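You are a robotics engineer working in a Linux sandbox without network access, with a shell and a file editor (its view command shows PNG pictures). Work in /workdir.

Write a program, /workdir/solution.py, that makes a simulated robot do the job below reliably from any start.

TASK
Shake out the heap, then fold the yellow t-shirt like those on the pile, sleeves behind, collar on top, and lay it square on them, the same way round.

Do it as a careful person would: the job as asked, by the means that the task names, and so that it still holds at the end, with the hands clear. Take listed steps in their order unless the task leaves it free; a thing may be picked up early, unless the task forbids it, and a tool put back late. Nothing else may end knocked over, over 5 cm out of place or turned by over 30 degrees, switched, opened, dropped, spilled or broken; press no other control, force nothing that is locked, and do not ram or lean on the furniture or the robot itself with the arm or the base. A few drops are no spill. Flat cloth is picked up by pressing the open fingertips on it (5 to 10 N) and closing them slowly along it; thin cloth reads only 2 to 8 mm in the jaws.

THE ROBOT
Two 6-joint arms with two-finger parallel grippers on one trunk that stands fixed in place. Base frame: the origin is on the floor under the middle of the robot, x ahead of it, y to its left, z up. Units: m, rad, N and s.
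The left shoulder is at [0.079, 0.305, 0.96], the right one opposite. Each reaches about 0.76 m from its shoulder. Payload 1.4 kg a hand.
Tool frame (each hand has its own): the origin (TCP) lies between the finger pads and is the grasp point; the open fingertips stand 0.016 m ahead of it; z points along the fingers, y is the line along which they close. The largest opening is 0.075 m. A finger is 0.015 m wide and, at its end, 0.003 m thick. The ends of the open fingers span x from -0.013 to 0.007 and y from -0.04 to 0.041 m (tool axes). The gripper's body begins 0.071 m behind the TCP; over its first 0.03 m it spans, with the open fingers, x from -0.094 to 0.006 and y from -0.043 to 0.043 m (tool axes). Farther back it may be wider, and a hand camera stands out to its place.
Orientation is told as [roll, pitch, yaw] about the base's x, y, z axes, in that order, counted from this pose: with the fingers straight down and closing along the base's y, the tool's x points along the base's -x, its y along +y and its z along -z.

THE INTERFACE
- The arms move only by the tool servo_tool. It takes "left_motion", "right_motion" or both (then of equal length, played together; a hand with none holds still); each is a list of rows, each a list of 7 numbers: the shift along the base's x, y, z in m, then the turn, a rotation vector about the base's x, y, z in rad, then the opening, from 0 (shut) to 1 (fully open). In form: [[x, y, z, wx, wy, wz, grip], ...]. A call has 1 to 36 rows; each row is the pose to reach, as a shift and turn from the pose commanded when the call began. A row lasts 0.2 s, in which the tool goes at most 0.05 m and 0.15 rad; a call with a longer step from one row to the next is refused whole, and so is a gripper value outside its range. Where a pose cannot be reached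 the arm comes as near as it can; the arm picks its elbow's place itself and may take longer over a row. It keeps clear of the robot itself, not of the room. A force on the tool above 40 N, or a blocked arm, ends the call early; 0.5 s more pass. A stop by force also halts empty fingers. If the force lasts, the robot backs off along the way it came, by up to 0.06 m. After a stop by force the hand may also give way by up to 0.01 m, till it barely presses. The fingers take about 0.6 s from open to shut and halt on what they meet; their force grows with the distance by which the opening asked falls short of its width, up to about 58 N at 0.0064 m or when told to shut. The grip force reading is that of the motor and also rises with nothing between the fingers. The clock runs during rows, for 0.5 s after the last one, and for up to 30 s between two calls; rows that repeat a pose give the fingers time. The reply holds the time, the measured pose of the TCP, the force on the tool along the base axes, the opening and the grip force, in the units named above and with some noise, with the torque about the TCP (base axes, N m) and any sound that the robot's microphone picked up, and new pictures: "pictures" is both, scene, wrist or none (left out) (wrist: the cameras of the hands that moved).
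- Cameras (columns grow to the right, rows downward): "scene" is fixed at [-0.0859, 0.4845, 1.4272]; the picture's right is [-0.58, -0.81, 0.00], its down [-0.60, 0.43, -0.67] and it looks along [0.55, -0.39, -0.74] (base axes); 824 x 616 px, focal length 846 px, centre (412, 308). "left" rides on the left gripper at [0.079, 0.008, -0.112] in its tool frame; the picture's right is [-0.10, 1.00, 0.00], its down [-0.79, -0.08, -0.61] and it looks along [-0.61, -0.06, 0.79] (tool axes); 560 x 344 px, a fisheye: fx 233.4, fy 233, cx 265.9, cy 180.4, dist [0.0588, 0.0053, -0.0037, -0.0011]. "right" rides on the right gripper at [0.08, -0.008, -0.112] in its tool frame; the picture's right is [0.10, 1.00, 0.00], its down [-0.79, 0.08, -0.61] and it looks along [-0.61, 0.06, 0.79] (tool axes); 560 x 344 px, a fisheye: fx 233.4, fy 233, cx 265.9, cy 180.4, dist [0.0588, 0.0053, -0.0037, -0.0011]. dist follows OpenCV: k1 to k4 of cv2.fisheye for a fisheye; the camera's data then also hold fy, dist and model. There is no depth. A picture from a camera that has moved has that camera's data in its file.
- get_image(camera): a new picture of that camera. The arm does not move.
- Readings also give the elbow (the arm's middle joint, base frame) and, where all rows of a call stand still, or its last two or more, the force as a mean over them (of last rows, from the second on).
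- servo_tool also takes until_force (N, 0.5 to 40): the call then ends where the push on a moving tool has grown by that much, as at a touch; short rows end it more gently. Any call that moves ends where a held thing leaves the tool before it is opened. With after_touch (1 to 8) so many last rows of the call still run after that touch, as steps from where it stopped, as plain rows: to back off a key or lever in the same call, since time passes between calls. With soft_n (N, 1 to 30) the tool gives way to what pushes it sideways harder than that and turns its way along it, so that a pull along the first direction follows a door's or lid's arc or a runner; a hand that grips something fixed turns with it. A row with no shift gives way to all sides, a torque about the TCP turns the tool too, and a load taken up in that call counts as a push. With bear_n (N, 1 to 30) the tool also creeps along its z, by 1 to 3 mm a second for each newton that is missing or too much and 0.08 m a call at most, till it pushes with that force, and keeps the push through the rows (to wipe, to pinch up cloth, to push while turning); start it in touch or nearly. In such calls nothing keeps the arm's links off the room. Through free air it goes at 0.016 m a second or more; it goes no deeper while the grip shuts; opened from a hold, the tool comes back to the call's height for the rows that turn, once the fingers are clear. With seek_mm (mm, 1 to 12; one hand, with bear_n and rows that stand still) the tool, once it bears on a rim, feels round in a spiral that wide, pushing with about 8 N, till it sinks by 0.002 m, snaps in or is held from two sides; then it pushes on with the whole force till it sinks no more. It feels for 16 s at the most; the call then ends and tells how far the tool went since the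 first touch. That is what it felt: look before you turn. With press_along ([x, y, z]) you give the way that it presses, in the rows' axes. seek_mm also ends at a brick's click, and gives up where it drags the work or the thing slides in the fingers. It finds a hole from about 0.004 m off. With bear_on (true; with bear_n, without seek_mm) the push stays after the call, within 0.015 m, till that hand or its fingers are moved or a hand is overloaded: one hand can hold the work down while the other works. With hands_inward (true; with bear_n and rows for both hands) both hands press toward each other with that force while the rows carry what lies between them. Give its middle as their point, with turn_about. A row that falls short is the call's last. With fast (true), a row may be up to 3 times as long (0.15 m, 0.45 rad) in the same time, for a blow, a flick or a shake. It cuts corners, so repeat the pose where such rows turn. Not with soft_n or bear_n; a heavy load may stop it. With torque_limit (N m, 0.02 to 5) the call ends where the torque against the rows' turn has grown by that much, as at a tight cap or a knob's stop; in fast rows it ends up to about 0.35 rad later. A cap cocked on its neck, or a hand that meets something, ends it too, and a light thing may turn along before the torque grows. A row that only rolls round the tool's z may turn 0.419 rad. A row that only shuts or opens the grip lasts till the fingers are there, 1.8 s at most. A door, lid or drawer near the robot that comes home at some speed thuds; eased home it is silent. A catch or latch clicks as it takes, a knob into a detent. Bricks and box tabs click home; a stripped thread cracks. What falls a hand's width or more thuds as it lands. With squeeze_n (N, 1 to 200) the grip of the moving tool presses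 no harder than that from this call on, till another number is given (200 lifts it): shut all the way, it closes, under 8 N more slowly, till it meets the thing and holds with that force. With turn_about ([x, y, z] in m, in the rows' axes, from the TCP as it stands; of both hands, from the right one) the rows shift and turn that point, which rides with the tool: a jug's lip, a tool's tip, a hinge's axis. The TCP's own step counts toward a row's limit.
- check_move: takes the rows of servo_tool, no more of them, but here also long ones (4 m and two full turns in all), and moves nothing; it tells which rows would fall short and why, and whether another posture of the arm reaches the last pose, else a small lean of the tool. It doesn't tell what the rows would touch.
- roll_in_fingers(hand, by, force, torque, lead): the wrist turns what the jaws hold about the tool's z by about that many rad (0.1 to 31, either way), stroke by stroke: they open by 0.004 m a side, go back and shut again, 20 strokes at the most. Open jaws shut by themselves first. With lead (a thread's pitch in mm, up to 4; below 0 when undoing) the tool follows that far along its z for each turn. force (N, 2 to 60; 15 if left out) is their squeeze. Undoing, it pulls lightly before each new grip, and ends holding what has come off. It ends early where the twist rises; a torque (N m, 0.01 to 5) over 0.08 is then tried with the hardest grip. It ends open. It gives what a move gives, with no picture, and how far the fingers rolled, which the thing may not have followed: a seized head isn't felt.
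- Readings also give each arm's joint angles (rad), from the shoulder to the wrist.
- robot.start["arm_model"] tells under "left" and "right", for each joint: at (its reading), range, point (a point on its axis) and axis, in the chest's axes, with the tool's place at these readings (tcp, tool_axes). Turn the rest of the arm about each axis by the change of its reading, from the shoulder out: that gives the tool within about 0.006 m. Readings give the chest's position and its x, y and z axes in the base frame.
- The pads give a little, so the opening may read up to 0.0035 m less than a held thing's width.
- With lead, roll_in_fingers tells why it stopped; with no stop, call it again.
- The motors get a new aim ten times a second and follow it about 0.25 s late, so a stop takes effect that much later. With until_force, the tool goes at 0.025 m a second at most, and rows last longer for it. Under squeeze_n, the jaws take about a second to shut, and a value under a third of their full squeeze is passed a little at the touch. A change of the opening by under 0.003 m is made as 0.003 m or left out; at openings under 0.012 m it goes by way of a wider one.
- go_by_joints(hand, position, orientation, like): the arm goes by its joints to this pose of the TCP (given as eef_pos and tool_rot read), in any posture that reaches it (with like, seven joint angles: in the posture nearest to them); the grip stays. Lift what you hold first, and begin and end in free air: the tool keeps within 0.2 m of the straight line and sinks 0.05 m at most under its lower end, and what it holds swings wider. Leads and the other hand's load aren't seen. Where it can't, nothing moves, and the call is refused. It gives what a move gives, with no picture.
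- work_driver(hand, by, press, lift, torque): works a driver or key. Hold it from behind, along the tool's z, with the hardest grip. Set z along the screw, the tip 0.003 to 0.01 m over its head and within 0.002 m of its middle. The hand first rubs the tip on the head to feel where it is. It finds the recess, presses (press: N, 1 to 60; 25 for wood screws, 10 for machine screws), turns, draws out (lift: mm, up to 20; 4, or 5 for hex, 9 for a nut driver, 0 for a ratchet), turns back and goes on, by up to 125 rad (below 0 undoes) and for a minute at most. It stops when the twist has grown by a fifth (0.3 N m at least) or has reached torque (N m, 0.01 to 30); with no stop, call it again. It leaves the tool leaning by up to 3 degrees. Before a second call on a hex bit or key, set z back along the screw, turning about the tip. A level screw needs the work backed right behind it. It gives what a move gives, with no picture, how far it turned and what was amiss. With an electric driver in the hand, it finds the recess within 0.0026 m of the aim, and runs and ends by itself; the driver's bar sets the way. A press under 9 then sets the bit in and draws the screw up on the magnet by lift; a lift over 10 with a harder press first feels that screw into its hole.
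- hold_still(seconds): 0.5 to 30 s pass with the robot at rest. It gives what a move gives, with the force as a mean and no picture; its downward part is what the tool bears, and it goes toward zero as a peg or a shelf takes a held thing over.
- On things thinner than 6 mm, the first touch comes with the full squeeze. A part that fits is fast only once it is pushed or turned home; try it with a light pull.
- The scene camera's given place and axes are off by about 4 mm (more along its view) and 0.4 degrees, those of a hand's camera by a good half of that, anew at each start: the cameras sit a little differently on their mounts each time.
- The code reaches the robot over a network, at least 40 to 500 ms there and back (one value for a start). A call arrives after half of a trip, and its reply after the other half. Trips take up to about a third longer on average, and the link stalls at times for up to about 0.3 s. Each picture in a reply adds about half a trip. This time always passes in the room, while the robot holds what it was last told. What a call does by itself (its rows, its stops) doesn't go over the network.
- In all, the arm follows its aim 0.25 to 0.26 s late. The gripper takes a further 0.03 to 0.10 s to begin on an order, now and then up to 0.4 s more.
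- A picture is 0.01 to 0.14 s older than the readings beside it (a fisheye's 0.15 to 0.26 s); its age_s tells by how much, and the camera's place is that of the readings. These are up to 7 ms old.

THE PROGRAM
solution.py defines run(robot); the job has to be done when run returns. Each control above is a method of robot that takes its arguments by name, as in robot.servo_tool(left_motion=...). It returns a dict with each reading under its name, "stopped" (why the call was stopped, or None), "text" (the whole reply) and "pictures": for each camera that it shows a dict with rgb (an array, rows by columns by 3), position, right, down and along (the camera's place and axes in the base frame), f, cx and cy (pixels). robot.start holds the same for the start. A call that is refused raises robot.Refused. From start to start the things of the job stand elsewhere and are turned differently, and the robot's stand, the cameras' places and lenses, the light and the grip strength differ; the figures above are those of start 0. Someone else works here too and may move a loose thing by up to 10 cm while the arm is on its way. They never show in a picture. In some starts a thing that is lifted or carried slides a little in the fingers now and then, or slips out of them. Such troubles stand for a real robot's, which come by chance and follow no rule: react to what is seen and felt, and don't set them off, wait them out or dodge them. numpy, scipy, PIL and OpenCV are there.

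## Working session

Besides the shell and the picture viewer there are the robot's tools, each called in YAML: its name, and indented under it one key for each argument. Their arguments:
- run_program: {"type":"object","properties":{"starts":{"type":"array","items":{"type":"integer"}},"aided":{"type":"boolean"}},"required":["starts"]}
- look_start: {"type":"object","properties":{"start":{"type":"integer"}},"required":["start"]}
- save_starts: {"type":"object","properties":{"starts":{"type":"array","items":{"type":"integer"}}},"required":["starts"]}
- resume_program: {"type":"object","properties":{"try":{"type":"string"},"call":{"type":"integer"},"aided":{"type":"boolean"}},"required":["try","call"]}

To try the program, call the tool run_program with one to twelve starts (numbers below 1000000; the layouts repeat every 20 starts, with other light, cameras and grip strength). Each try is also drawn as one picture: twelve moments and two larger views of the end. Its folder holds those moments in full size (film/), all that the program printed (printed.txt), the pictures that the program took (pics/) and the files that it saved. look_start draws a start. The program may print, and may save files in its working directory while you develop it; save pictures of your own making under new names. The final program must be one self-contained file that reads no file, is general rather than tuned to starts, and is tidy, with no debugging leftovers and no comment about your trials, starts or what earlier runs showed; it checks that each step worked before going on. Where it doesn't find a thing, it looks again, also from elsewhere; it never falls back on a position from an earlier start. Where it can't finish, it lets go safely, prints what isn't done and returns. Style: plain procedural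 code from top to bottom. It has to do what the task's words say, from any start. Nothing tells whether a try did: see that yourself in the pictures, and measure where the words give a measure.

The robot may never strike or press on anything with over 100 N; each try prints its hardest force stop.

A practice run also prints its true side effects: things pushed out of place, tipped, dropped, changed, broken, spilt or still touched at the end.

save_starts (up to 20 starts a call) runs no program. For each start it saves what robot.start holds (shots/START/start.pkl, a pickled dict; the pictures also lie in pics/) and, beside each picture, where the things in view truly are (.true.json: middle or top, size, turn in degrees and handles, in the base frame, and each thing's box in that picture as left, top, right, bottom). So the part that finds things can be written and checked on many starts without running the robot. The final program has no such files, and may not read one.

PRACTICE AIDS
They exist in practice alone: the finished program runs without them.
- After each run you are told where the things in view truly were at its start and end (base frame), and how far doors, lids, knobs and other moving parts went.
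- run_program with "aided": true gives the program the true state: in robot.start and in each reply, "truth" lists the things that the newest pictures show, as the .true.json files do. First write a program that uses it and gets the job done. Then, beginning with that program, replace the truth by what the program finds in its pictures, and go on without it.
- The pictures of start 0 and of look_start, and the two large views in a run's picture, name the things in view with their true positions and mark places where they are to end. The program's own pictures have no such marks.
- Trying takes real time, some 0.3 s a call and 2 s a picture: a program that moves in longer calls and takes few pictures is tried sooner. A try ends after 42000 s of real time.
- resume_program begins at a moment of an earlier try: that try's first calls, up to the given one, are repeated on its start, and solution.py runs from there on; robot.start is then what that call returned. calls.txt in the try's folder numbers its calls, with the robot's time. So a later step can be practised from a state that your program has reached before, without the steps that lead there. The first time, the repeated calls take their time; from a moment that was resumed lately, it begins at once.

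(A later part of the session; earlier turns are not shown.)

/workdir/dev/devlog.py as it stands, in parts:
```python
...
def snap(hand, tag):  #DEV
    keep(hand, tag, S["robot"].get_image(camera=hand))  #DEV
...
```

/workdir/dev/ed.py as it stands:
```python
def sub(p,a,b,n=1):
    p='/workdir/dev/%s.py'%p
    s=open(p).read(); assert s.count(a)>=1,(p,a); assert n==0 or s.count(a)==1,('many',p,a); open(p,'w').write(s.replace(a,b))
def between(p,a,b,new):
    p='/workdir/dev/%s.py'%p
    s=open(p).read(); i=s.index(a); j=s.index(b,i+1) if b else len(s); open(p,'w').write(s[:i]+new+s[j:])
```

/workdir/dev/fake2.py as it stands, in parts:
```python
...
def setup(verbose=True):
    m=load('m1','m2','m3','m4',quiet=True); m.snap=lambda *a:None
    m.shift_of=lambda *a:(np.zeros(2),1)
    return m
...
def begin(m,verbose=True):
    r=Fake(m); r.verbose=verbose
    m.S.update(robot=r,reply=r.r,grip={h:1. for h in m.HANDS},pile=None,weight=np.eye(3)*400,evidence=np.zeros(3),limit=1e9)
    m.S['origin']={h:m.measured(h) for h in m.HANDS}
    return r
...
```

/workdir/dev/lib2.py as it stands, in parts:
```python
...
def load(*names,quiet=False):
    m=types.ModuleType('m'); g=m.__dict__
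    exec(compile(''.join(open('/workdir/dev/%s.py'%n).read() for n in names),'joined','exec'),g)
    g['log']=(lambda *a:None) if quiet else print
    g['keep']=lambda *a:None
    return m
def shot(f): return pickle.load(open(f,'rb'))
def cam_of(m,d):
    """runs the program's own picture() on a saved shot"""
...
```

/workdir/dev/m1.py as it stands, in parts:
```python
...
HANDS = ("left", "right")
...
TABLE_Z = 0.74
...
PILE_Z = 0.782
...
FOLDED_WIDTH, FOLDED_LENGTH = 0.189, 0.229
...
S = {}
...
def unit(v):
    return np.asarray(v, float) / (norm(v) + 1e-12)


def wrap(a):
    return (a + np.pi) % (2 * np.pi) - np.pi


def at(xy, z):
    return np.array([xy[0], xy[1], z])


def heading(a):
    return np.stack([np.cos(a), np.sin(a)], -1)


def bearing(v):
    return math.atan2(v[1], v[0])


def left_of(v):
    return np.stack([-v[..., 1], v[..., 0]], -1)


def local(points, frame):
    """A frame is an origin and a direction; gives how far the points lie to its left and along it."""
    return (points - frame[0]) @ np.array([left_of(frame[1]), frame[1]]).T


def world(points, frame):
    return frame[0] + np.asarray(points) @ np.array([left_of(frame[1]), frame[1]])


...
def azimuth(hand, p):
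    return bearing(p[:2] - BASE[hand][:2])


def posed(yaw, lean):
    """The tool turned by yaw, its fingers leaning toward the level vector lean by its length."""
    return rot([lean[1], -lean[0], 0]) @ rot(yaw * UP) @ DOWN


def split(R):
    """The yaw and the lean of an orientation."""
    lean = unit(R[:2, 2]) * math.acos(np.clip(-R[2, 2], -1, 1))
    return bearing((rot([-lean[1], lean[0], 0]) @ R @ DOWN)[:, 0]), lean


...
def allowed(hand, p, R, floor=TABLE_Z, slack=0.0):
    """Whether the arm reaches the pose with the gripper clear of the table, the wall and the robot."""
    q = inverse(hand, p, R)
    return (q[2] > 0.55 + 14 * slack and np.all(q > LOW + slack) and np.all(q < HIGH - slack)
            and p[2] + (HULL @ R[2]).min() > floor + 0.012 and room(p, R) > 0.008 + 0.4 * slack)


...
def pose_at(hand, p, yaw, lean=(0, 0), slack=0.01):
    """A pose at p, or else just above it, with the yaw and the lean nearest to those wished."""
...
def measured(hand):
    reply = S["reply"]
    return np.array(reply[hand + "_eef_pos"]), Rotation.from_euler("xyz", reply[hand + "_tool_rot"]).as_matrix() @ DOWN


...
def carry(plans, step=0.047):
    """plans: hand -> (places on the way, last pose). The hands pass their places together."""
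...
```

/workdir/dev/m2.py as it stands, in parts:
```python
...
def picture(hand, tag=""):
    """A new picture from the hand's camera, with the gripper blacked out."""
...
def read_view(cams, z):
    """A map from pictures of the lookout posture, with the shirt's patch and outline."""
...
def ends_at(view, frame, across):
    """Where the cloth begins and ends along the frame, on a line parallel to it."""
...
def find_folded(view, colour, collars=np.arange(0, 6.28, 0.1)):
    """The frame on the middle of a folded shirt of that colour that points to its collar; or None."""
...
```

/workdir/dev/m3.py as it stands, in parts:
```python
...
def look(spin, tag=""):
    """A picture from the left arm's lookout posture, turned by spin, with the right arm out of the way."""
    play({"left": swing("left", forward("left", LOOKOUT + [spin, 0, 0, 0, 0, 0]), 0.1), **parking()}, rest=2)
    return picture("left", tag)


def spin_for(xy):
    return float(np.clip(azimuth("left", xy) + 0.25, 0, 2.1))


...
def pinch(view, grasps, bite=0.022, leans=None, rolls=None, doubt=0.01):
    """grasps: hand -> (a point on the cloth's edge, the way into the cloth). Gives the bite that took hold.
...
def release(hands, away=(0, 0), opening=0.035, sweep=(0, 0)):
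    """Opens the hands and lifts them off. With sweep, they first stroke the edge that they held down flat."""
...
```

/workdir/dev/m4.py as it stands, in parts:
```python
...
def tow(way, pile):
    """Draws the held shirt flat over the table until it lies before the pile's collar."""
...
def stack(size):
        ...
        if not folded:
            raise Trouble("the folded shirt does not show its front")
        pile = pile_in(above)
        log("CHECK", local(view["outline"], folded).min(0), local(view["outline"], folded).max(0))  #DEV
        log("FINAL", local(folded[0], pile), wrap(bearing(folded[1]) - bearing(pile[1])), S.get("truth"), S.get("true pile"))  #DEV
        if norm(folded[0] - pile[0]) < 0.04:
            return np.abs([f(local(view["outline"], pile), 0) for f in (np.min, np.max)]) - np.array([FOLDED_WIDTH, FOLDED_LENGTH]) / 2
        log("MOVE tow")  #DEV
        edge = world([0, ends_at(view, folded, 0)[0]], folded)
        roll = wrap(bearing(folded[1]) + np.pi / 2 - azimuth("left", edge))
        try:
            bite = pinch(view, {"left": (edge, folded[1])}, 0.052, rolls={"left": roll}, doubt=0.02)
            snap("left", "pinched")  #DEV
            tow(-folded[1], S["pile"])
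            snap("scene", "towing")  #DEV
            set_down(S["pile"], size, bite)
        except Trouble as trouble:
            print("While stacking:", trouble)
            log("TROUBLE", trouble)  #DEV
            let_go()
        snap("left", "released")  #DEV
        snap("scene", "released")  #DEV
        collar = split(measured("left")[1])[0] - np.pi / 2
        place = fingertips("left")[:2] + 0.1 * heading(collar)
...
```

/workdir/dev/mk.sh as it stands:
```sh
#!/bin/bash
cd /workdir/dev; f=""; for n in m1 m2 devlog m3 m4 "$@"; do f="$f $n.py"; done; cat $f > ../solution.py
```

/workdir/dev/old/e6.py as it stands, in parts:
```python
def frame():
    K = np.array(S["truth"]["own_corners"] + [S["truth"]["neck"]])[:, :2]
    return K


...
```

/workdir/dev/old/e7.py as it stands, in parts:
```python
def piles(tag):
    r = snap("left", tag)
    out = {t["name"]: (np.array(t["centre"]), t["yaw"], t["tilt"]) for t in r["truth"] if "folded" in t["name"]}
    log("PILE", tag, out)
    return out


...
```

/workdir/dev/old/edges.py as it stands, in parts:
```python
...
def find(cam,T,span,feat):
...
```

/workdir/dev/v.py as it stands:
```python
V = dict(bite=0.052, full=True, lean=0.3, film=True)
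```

View /workdir/view/a.png

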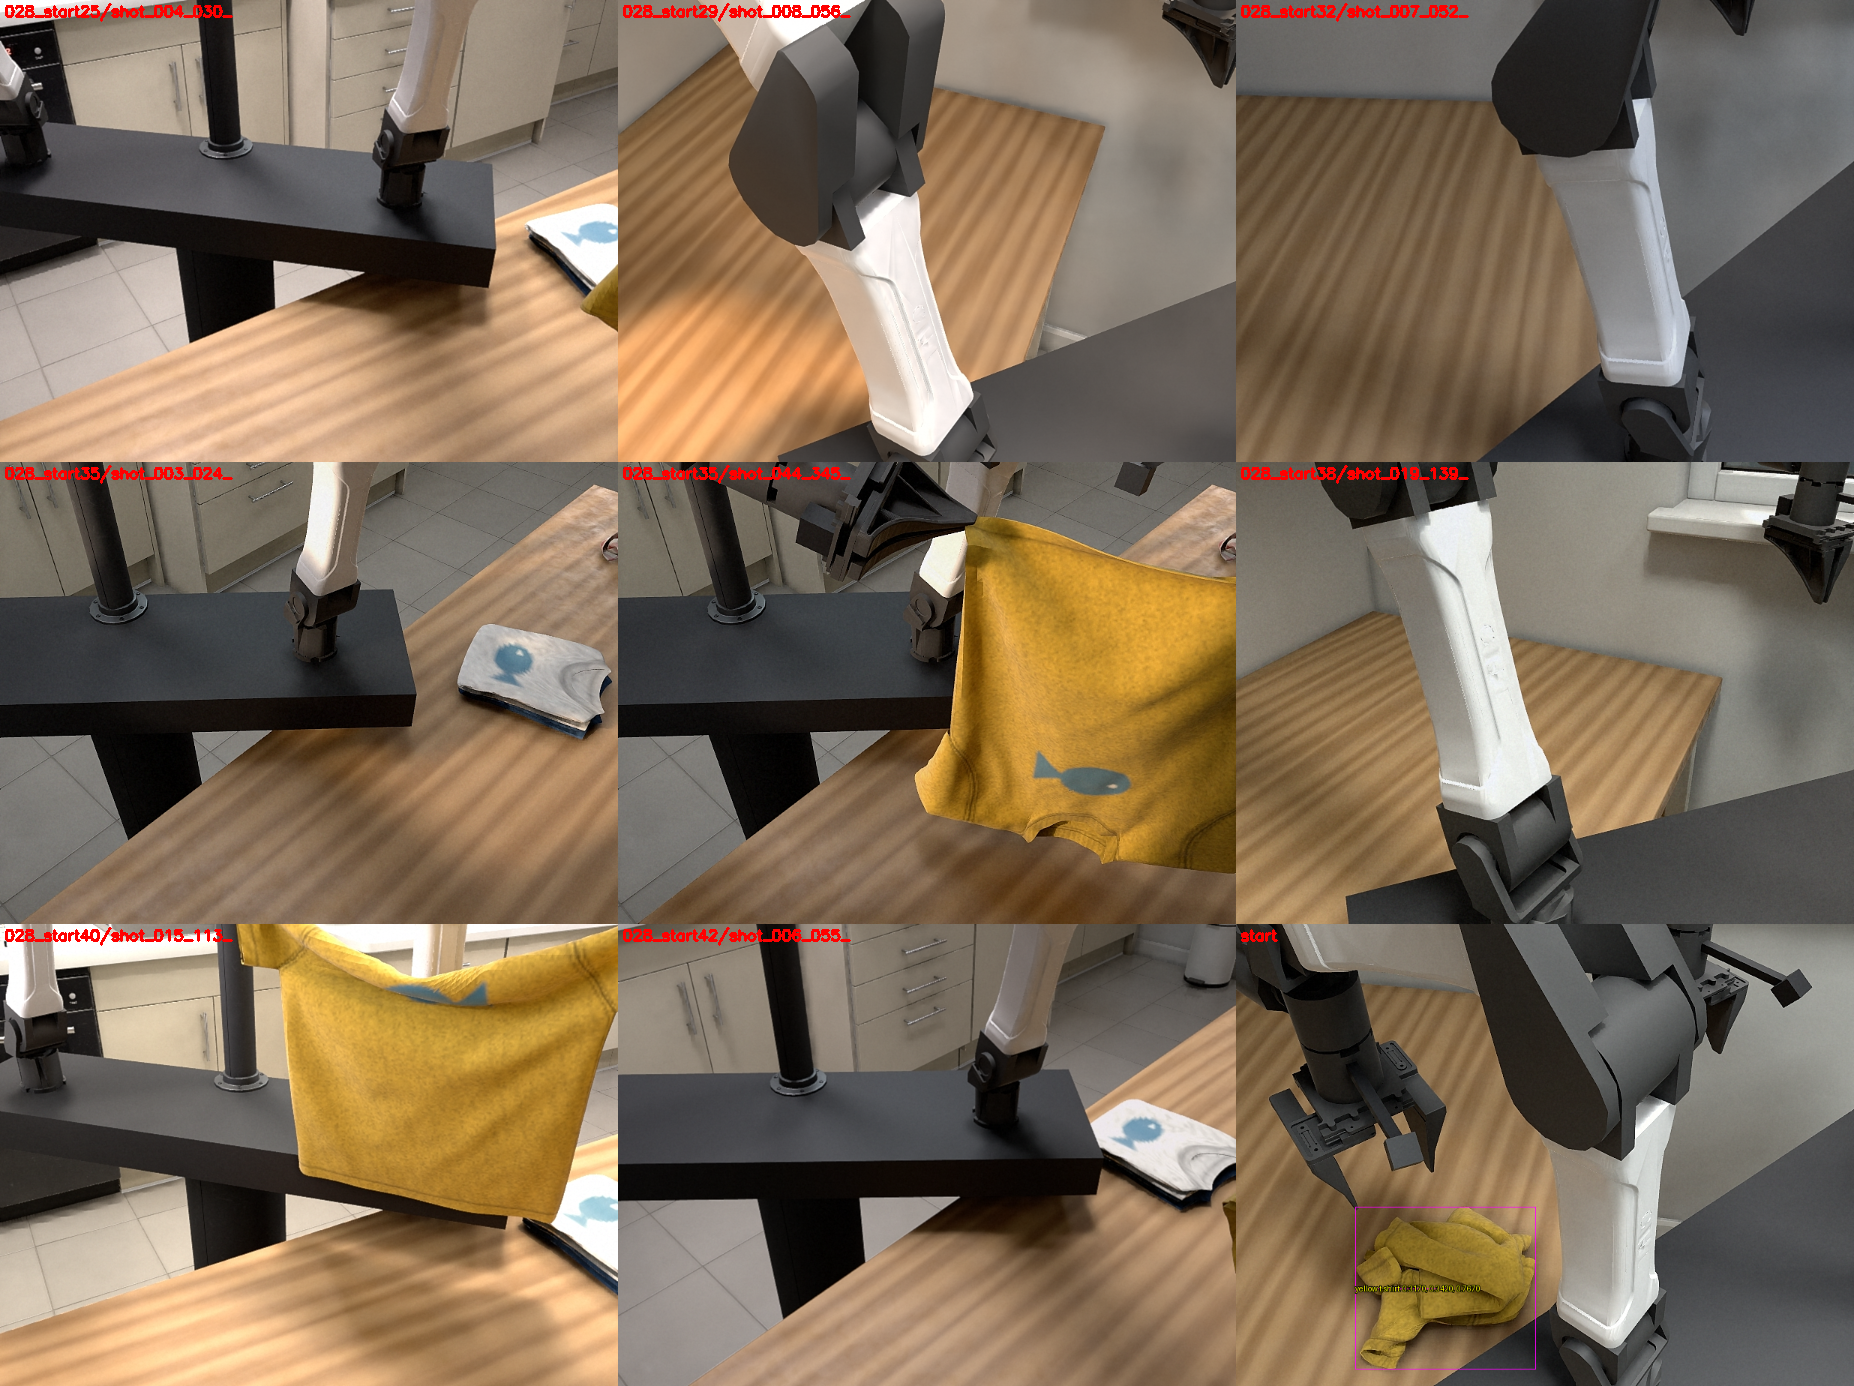

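```bash
cd /workdir; cat > /tmp/t21.py <<'EOF'
import sys,time; sys.path.insert(0,'/workdir/dev')
from fake2 import *
m=setup(); r=begin(m,False)
P=pickle.load(open('/tmp/piles.pkl','rb'))
pts=[(-0.1,-0.042),(-0.035,0.055),(0,0.073),(0.088,0.09),(0.125,0.118),(0.148,0.093),(0.169,0.062),(0.186,0.028),(0,0.185),(0.07,0.16)]
print(pts)
for k,t in P.items():
    pile=(np.array(t['centre'][:2]),m.heading(np.radians(t['yaw']+90))); out=[]
    for gone,h in pts:
        best=[]
        for backs in ((0,),(0,0.2,0.4)):
          f=9
          for l in np.arange(-0.7,0.8,0.1):
            ok=False
            for b in backs:
                R=m.posed(m.bearing(pile[1])+np.pi/2,m.world([l,b],(0,pile[1])))
                ok|=m.allowed('left',m.at(m.world([-0.02,0.1145-gone],pile),m.PILE_Z+h)-0.016*R[:,2],R)
            if ok: f=l; break
          best.append(f)
        out.append('%4.1f/%4.1f'%tuple(best))
    print('%2d %2d'%(k,t['yaw']+90),'  '.join(out))
EOF
python3 /tmp/t21.py
```

```text
[(-0.1, -0.042), (-0.035, 0.055), (0, 0.073), (0.088, 0.09), (0.125, 0.118), (0.148, 0.093), (0.169, 0.062), (0.186, 0.028), (0, 0.185), (0.07, 0.16)]
 0 47 -0.4/-0.5  -0.5/-0.7  -0.6/-0.7  -0.7/-0.7  -0.6/-0.7  -0.7/-0.7  -0.7/-0.7  -0.7/-0.7  -0.0/-0.6  -0.3/-0.7
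 1 30 -0.3/-0.4  -0.3/-0.6  -0.3/-0.6  -0.4/-0.6  -0.3/-0.5  -0.4/-0.5  -0.5/-0.6  -0.6/-0.6  -0.0/-0.3  -0.2/-0.4
 2 43 -0.5/-0.5  -0.5/-0.7  -0.5/-0.7  -0.6/-0.7  -0.5/-0.6  -0.6/-0.7  -0.7/-0.7  -0.7/-0.7  -0.1/-0.5  -0.3/-0.5
 3 42 -0.4/-0.5  -0.4/-0.7  -0.4/-0.7  -0.5/-0.6  -0.4/-0.5  -0.5/-0.6  -0.6/-0.7  -0.7/-0.7  -0.0/-0.4  -0.2/-0.4
 4 68 -0.2/-0.5  -0.6/-0.7  -0.7/-0.7  -0.7/-0.7  -0.7/-0.7  -0.7/-0.7  -0.7/-0.7  -0.7/-0.7   0.1/-0.7  -0.5/-0.7
 5 33 -0.3/-0.4  -0.3/-0.6  -0.3/-0.5  -0.4/-0.5  -0.3/-0.4  -0.4/-0.4  -0.5/-0.5  -0.6/-0.6  -0.0/-0.3  -0.1/-0.3
 6 64  0.2/-0.3  -0.2/-0.7  -0.4/-0.7  -0.6/-0.7  -0.5/-0.7  -0.6/-0.7  -0.7/-0.7  -0.7/-0.7   0.2/-0.6  -0.2/-0.7
 7 32 -0.1/-0.3  -0.2/-0.6  -0.3/-0.6  -0.4/-0.6  -0.3/-0.5  -0.4/-0.5  -0.5/-0.6  -0.6/-0.7   0.1/-0.3  -0.1/-0.4
 8 18 -0.3/-0.4  -0.3/-0.5  -0.3/-0.5  -0.4/-0.5  -0.3/-0.4  -0.4/-0.4  -0.5/-0.5  -0.6/-0.6  -0.0/-0.2  -0.1/-0.3
10 50 -0.5/-0.5  -0.6/-0.7  -0.6/-0.7  -0.7/-0.7  -0.6/-0.7  -0.7/-0.7  -0.7/-0.7  -0.7/-0.7  -0.1/-0.6  -0.3/-0.7
11 46 -0.2/-0.5  -0.4/-0.7  -0.5/-0.7  -0.6/-0.7  -0.6/-0.7  -0.7/-0.7  -0.7/-0.7  -0.7/-0.7  -0.0/-0.6  -0.3/-0.7
12 39 -0.4/-0.5  -0.4/-0.7  -0.4/-0.6  -0.5/-0.6  -0.4/-0.5  -0.5/-0.5  -0.6/-0.6  -0.7/-0.7  -0.0/-0.3  -0.2/-0.4
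13 37 -0.1/-0.3  -0.2/-0.6  -0.3/-0.6  -0.4/-0.6  -0.3/-0.5  -0.4/-0.5  -0.5/-0.6  -0.6/-0.7   0.1/-0.3  -0.1/-0.4
14 68  9.0/-0.3  -0.0/-0.7  -0.3/-0.7  -0.6/-0.7  -0.6/-0.7  -0.7/-0.7  -0.7/-0.7  -0.7/-0.7   0.5/-0.7  -0.2/-0.7
15 63  0.4/-0.3  -0.1/-0.7  -0.2/-0.7  -0.5/-0.7  -0.5/-0.7  -0.6/-0.7  -0.7/-0.7  -0.7/-0.7   0.3/-0.5  -0.1/-0.7
16 50 -0.3/-0.5  -0.5/-0.7  -0.5/-0.7  -0.6/-0.7  -0.6/-0.7  -0.7/-0.7  -0.7/-0.7  -0.7/-0.7  -0.0/-0.6  -0.3/-0.7
17 67 -0.5/-0.5  -0.7/-0.7  -0.7/-0.7  -0.7/-0.7  -0.7/-0.7  -0.7/-0.7  -0.7/-0.7  -0.7/-0.7  -0.2/-0.7  -0.5/-0.7
18 58 -0.1/-0.4  -0.4/-0.7  -0.4/-0.7  -0.6/-0.7  -0.5/-0.7  -0.7/-0.7  -0.7/-0.7  -0.7/-0.7   0.1/-0.6  -0.3/-0.7
19 15 -0.6/-0.6  -0.6/-0.7  -0.5/-0.7  -0.5/-0.6  -0.4/-0.5  -0.5/-0.5  -0.6/-0.6  -0.7/-0.7  -0.1/-0.3  -0.3/-0.3
```

```bash
cd /workdir/dev; cat > x_wide.py <<'EOF'


def run(robot):
    S.update(robot=robot, reply=robot.start, grip={h: 0.1 for h in HANDS}, weight=np.eye(3) / 0.01 ** 2,
             pile=(np.array([0.067, 0.587]), unit([0.684, 0.729])))
    S["evidence"] = S["weight"] @ [0.018, -0.009, 0.019]
    S["origin"] = {h: measured(h) for h in HANDS}
    view = read_view([picture("left", "flipped")], TABLE_Z + 0.015)
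    S.update(V)
    pile, lean, u = S["pile"], V["lean"], V["u"]
    folded = find_folded(view, "yellow", np.pi + np.arange(-1, 1.01, 0.1))
    length = np.ptp(local(view["outline"], folded)[:, 1])
    edge = world([u, ends_at(view, folded, u)[0]], folded)
    roll = wrap(bearing(folded[1]) + np.pi / 2 - azimuth("left", edge))
    bite = pinch(view, {"left": (edge, folded[1])}, V["bite"], {"left": lean * left_of(folded[1])}, {"left": roll}, doubt=0.02)
    snap("left", "pinched")
    hang = length - bite + 0.005
    p, R = measured("left")
    yaw = split(R)[0]

    def go(p, yaw, frame, back=0.0):
        carry({"left": ([], pose_at("left", p, yaw, world([lean, back], (0, frame[1]))))}, 0.03)

    go(p + at(0.02 * folded[1], 0.1), yaw, folded); snap("left", "towing")
    go(p + at(0.06 * folded[1], 0.16), yaw, folded, 0.2); snap("left", "towing")
    go(p + at(0.15 * folded[1], 0.25), yaw, folded, 0.3); snap("left", "towing"); snap("scene", "hang")
    go(np.array([0.3, 0.52, 1.0]), yaw + 2.0, (0, heading(bearing(folded[1]) + 2.0)), 0.3); snap("left", "towing"); snap("scene", "hang")
    yaw = bearing(pile[1]) + np.pi / 2
    for k, (part, angle, back) in enumerate(((1.15, 1.62, 0.4), (1, 1.57, 0.4), (0.93, 1.15, 0.3), (0.93, 0.75, 0.2), (0.97, 0.4, 0.1), (1, 0.15, 0))):
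        gone, height = part * hang * heading(angle)
        R = posed(yaw, world([lean, back], (0, pile[1])))
        go(at(world([u, FOLDED_LENGTH / 2 - gone - V.get("shift", 0)], pile), PILE_Z + height) - 0.016 * R[:, 2], yaw, pile, back)
        if k in (1, 3):
            snap("left", "towing"); snap("scene", "hang")
    snap("left", "laid")
    release(["left"], opening=0.025, sweep=-0.025 * pile[1])
    snap("left", "released")
    look(spin_for(S["pile"][0]), "flipped")
    print([l[l.find("open"):][:11] for l in open("log.txt") if " open " in l])
EOF
echo 'V = dict(bite=0.052, lean=-0.56, u=-0.02)' > v.py; ./mk.sh x_wide v
cat > /tmp/t22.py <<'EOF'
import sys,time; sys.path.insert(0,'/workdir/dev')
from fake2 import *
m=load('m1','m2','m3','m4',sys.argv[1],'v',quiet=True); m.snap=lambda *a:None; m.shift_of=lambda *a:(np.zeros(2),1)
r=begin(m,True); m.look(0); r.start=r.r
cam=cam_of(m,shot(glob.glob('/workdir/runs/038_start40/shot_001*')[0])); m.picture=lambda *a:cam
try: m.run(r)
except FileNotFoundError: pass
EOF
python3 /tmp/t22.py x_wide
```

```text
  t=3.9 n=16 l [0.407 0.204 1.251] y1.7 l[ 0.8 -0.2] r [ 0.38 -0.23  0.98] y0.3 l[0. 0.] near 0.219 
  t=9.8 n=26 l [0.532 0.25  0.817] y-1.5 l[-0.1  0.1] near 0.299 
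  t=11.5 n=5 l [0.532 0.25  0.752] y-1.5 l[-0.1  0.1] near 0.333 
  t=13.2 n=5 l [0.497 0.246 0.752] y-1.5 l[-0.1  0.1] near 0.332 
  t=14.7 n=4 l [0.477 0.244 0.852] y-1.5 l[-0.1  0.6] near 0.249 
  t=16.0 n=3 l [0.437 0.239 0.912] y-1.5 l[-0.1  0.5] near 0.242 
  t=17.7 n=5 l [0.348 0.229 1.002] y-1.5 l[0.  0.4] near 0.243 
  t=21.4 n=15 l [0.3  0.52 1.  ] y0.5 l[ 0.1 -0.1] near 0.299 
  t=24.9 n=14 l [0.157 0.666 1.003] y2.4 l[ 0.7 -0. ] near 0.527 
  t=25.8 n=1 l [0.15  0.658 0.976] y2.4 l[ 0.7 -0.1] near 0.527 
  t=27.1 n=3 l [0.104 0.609 0.949] y2.4 l[ 0.6 -0.2] near 0.527 
  t=28.4 n=3 l [0.067 0.57  0.91 ] y2.4 l[ 0.5 -0.2] near 0.527 
  t=29.5 n=2 l [0.042 0.543 0.864] y2.4 l[ 0.5 -0.3] near 0.527 
  t=30.6 n=2 l [0.031 0.532 0.823] y2.4 l[ 0.4 -0.4] near 0.527 
  t=33.3 n=10 l [-0.004  0.531  0.948] y2.4 l[ 0.4 -0.2] near 0.527 
  t=36.8 n=14 l [0.076 0.66  1.251] y-2.8 l[-0.   0.8] r [ 0.38 -0.23  0.98] y0.3 l[0. 0.] near 0.523 
```

```bash
cd /workdir/dev; python3 - <<'EOF'
from ed import *
sub('x_wide','''    edge = world([u, ends_at''','''    edge = world([0, ends_at(view, folded, 0)[0]], folded)
    roll = wrap(bearing(folded[1]) + np.pi / 2 - azimuth("left", edge))
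    pinch(view, {"left": (edge, folded[1])}, 0.03, {"left": 0.2 * left_of(folded[1])}, {"left": roll}, doubt=0.02)
    tow(-folded[1], (np.array([0.17, 0.47]), heading(0.0)))
    release(["left"], opening=0.025, sweep=np.array([-0.025, 0]))
    view = read_view([look(0.6, "flipped")], TABLE_Z + 0.015)
    folded = find_folded(view, "yellow", np.arange(-1, 1.01, 0.1)) or (np.array([0.44, 0.47]), heading(0.0))
    edge = world([u, ends_at''')
sub('x_wide','''    go(np.array([0.3, 0.52, 1.0]), yaw + 2.0, (0, heading(bearing(folded[1]) + 2.0)), 0.3); snap("left", "towing"); snap("scene", "hang")
''','')
sub('x_wide','go(p + at(0.15 * folded[1], 0.25)','go(p + at(0.07 * folded[1], 0.24)')
sub('x_wide','go(p + at(0.06 * folded[1], 0.16), yaw, folded, 0.2)','go(p + at(0.04 * folded[1], 0.16), yaw, folded, 0.2)')
EOF
./mk.sh x_wide v; sed -i 's/^try: m.run/ea=m.ends_at; m.ends_at=lambda v,f,u:(-0.115,0.115) if f[0][1]>0.4 else ea(v,f,u)\ntry: m.run/' /tmp/t22.py; python3 /tmp/t22.py x_wide
```

```text
  t=3.9 n=16 l [0.407 0.204 1.251] y1.7 l[ 0.8 -0.2] r [ 0.38 -0.23  0.98] y0.3 l[0. 0.] near 0.219 
  t=9.8 n=26 l [0.546 0.23  0.817] y-1.4 l[-0.1 -0.2] near 0.299 
  t=11.5 n=5 l [0.546 0.23  0.753] y-1.4 l[-0.1 -0.2] near 0.346 
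  t=13.2 n=5 l [0.522 0.227 0.753] y-1.4 l[-0.1 -0.2] near 0.355 
  t=14.3 n=2 l [0.522 0.227 0.775] y-1.4 l[-0.1 -0.2] near 0.348 
  t=20.6 n=28 l [0.354 0.465 0.777] y1.6 l[0.  0.3] near 0.355 
  t=23.1 n=9 l [0.329 0.454 0.898] y1.6 l[0.  0.3] near 0.485 
  t=26.0 n=11 l [0.4   0.417 1.251] y2.3 l[0.7 0.3] r [ 0.38 -0.23  0.98] y0.3 l[0. 0.] near 0.482 
  t=30.3 n=18 l [0.379 0.295 0.82 ] y0.4 l[-0.5 -0.3] near 0.410 
  t=32.0 n=5 l [0.379 0.295 0.758] y0.4 l[-0.5 -0.3] near 0.449 
  t=33.7 n=5 l [0.395 0.263 0.758] y0.4 l[-0.5 -0.3] near 0.425 
  t=35.2 n=4 l [0.404 0.245 0.858] y0.4 l[-0.3 -0.3] near 0.378 
  t=36.5 n=3 l [0.413 0.228 0.918] y0.4 l[-0.3 -0.4] near 0.358 
  t=37.8 n=3 l [0.426 0.201 0.998] y0.4 l[-0.  -0.5] near 0.326 
  t=42.1 n=18 l [0.157 0.666 1.003] y2.4 l[ 0.7 -0. ] near 0.353 
  t=43.0 n=1 l [0.15  0.658 0.976] y2.4 l[ 0.7 -0.1] near 0.527 
  t=44.3 n=3 l [0.104 0.609 0.949] y2.4 l[ 0.6 -0.2] near 0.527 
  t=45.6 n=3 l [0.067 0.57  0.91 ] y2.4 l[ 0.5 -0.2] near 0.527 
  t=46.7 n=2 l [0.042 0.543 0.864] y2.4 l[ 0.5 -0.3] near 0.527 
  t=47.8 n=2 l [0.031 0.532 0.823] y2.4 l[ 0.4 -0.4] near 0.527 
  t=50.5 n=10 l [-0.004  0.531  0.948] y2.4 l[ 0.4 -0.2] near 0.527 
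  t=54.0 n=14 l [0.076 0.66  1.251] y-2.8 l[-0.   0.8] r [ 0.38 -0.23  0.98] y0.3 l[0. 0.] near 0.523 
```

```bash
cd /workdir; ls; ls dev; cat dev/v.py; cat dev/x_wide.py; wc -l dev/m*.py solution.py
```

```text
__pycache__
dev
pics
runs
shots
solution.py
start0
view
act2.py
ba.py
base.py
big.py
brief.sh
devlog.py
ed.py
fake.py
fake2.py
final.py
geo.py
jaws.py
lib.py
lib2.py
m1.py
m2.py
m3.py
m4.py
mk.sh
mont.py
motion.py
near.py
old
onpile.py
pack.py
piles.pkl
pinches.py
raw.py
res.py
shapes.py
sides.py
sidev.py
sol019.py
stages.py
story.py
t_dry.py
tmp1.py
tops.py
tow.py
towv.py
truthpile.py
v.py
vision.py
way.py
x_pinch.py
x_ping.py
x_place.py
x_probe.py
x_tow.py
x_wide.py
zoom.py
V = dict(bite=0.052, lean=-0.56, u=-0.02)


def run(robot):
    S.update(robot=robot, reply=robot.start, grip={h: 0.1 for h in HANDS}, weight=np.eye(3) / 0.01 ** 2,
             pile=(np.array([0.067, 0.587]), unit([0.684, 0.729])))
    S["evidence"] = S["weight"] @ [0.018, -0.009, 0.019]
    S["origin"] = {h: measured(h) for h in HANDS}
    view = read_view([picture("left", "flipped")], TABLE_Z + 0.015)
    S.update(V)
    pile, lean, u = S["pile"], V["lean"], V["u"]
    folded = find_folded(view, "yellow", np.pi + np.arange(-1, 1.01, 0.1))
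    length = np.ptp(local(view["outline"], folded)[:, 1])
    edge = world([0, ends_at(view, folded, 0)[0]], folded)
    roll = wrap(bearing(folded[1]) + np.pi / 2 - azimuth("left", edge))
    pinch(view, {"left": (edge, folded[1])}, 0.03, {"left": 0.2 * left_of(folded[1])}, {"left": roll}, doubt=0.02)
    tow(-folded[1], (np.array([0.17, 0.47]), heading(0.0)))
    release(["left"], opening=0.025, sweep=np.array([-0.025, 0]))
    view = read_view([look(0.6, "flipped")], TABLE_Z + 0.015)
    folded = find_folded(view, "yellow", np.arange(-1, 1.01, 0.1)) or (np.array([0.44, 0.47]), heading(0.0))
    edge = world([u, ends_at(view, folded, u)[0]], folded)
    roll = wrap(bearing(folded[1]) + np.pi / 2 - azimuth("left", edge))
    bite = pinch(view, {"left": (edge, folded[1])}, V["bite"], {"left": lean * left_of(folded[1])}, {"left": roll}, doubt=0.02)
    snap("left", "pinched")
    hang = length - bite + 0.005
    p, R = measured("left")
    yaw = split(R)[0]

    def go(p, yaw, frame, back=0.0):
        carry({"left": ([], pose_at("left", p, yaw, world([lean, back], (0, frame[1]))))}, 0.03)

    go(p + at(0.02 * folded[1], 0.1), yaw, folded); snap("left", "towing")
    go(p + at(0.04 * folded[1], 0.16), yaw, folded, 0.2); snap("left", "towing")
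    go(p + at(0.07 * folded[1], 0.24), yaw, folded, 0.3); snap("left", "towing"); snap("scene", "hang")
    yaw = bearing(pile[1]) + np.pi / 2
    for k, (part, angle, back) in enumerate(((1.15, 1.62, 0.4), (1, 1.57, 0.4), (0.93, 1.15, 0.3), (0.93, 0.75, 0.2), (0.97, 0.4, 0.1), (1, 0.15, 0))):
        gone, height = part * hang * heading(angle)
        R = posed(yaw, world([lean, back], (0, pile[1])))
        go(at(world([u, FOLDED_LENGTH / 2 - gone - V.get("shift", 0)], pile), PILE_Z + height) - 0.016 * R[:, 2], yaw, pile, back)
        if k in (1, 3):
            snap("left", "towing"); snap("scene", "hang")
    snap("left", "laid")
    release(["left"], opening=0.025, sweep=-0.025 * pile[1])
    snap("left", "released")
    look(spin_for(S["pile"][0]), "flipped")
    print([l[l.find("open"):][:11] for l in open("log.txt") if " open " in l])
   360 dev/m1.py
   263 dev/m2.py
   176 dev/m3.py
   418 dev/m4.py
    19 dev/mont.py
   148 dev/motion.py
  1282 solution.py
  2666 total
```

resume_program:
  try: "028_start40"
  call: 129
  aided: true

```text
start 40: the program ran to its end; ended at 347 s after 37 calls; force stops 0; side effects: none; picture: runs/039_start40/film.png
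truly, at the start (base frame, m): yellow t-shirt middle [0.317, 0.342, 0.767], its own corners (two of the hem, then the upper outer ends) [[0.336, 0.289, 0.742], [0.386, 0.355, 0.742], [0.398, 0.397, 0.741], [0.277, 0.26, 0.741]], the middle of its top edge [0.285, 0.442, 0.749], 20% lying open; folded white t-shirt middle [0.078, 0.584, 0.771], turned -43.0 degrees; folded blue t-shirt middle [0.082, 0.595, 0.75], turned -46.0 degrees
truly, at the end (base frame, m): yellow t-shirt middle [0.058, 0.593, 0.796], its own corners (two of the hem, then the upper outer ends) [[0.102, 0.702, 0.797], [0.178, 0.614, 0.786], [0.108, 0.589, 0.787], [0.074, 0.633, 0.796]], the middle of its top edge [0.134, 0.662, 0.788], 28% lying open
['open 0.0476', 'open 0.0478', 'open 0.003 ', 'open 0.003 ', 'open 0.003 ', 'open 0.0248', 'open 0.0078', 'open 0.0069', 'open 0.0699', 'open 0.0697', 'open 0.0064', 'open 0.0062', 'open 0.006 ', 'open 0.006 ', 'open 0.0039', 'open 0.0039', 'open 0.0039', 'open 0.0039', 'open 0.0039', 'open 0.0039', 'open 0.0248', 'open 0.0078', 'open 0.0069']
```

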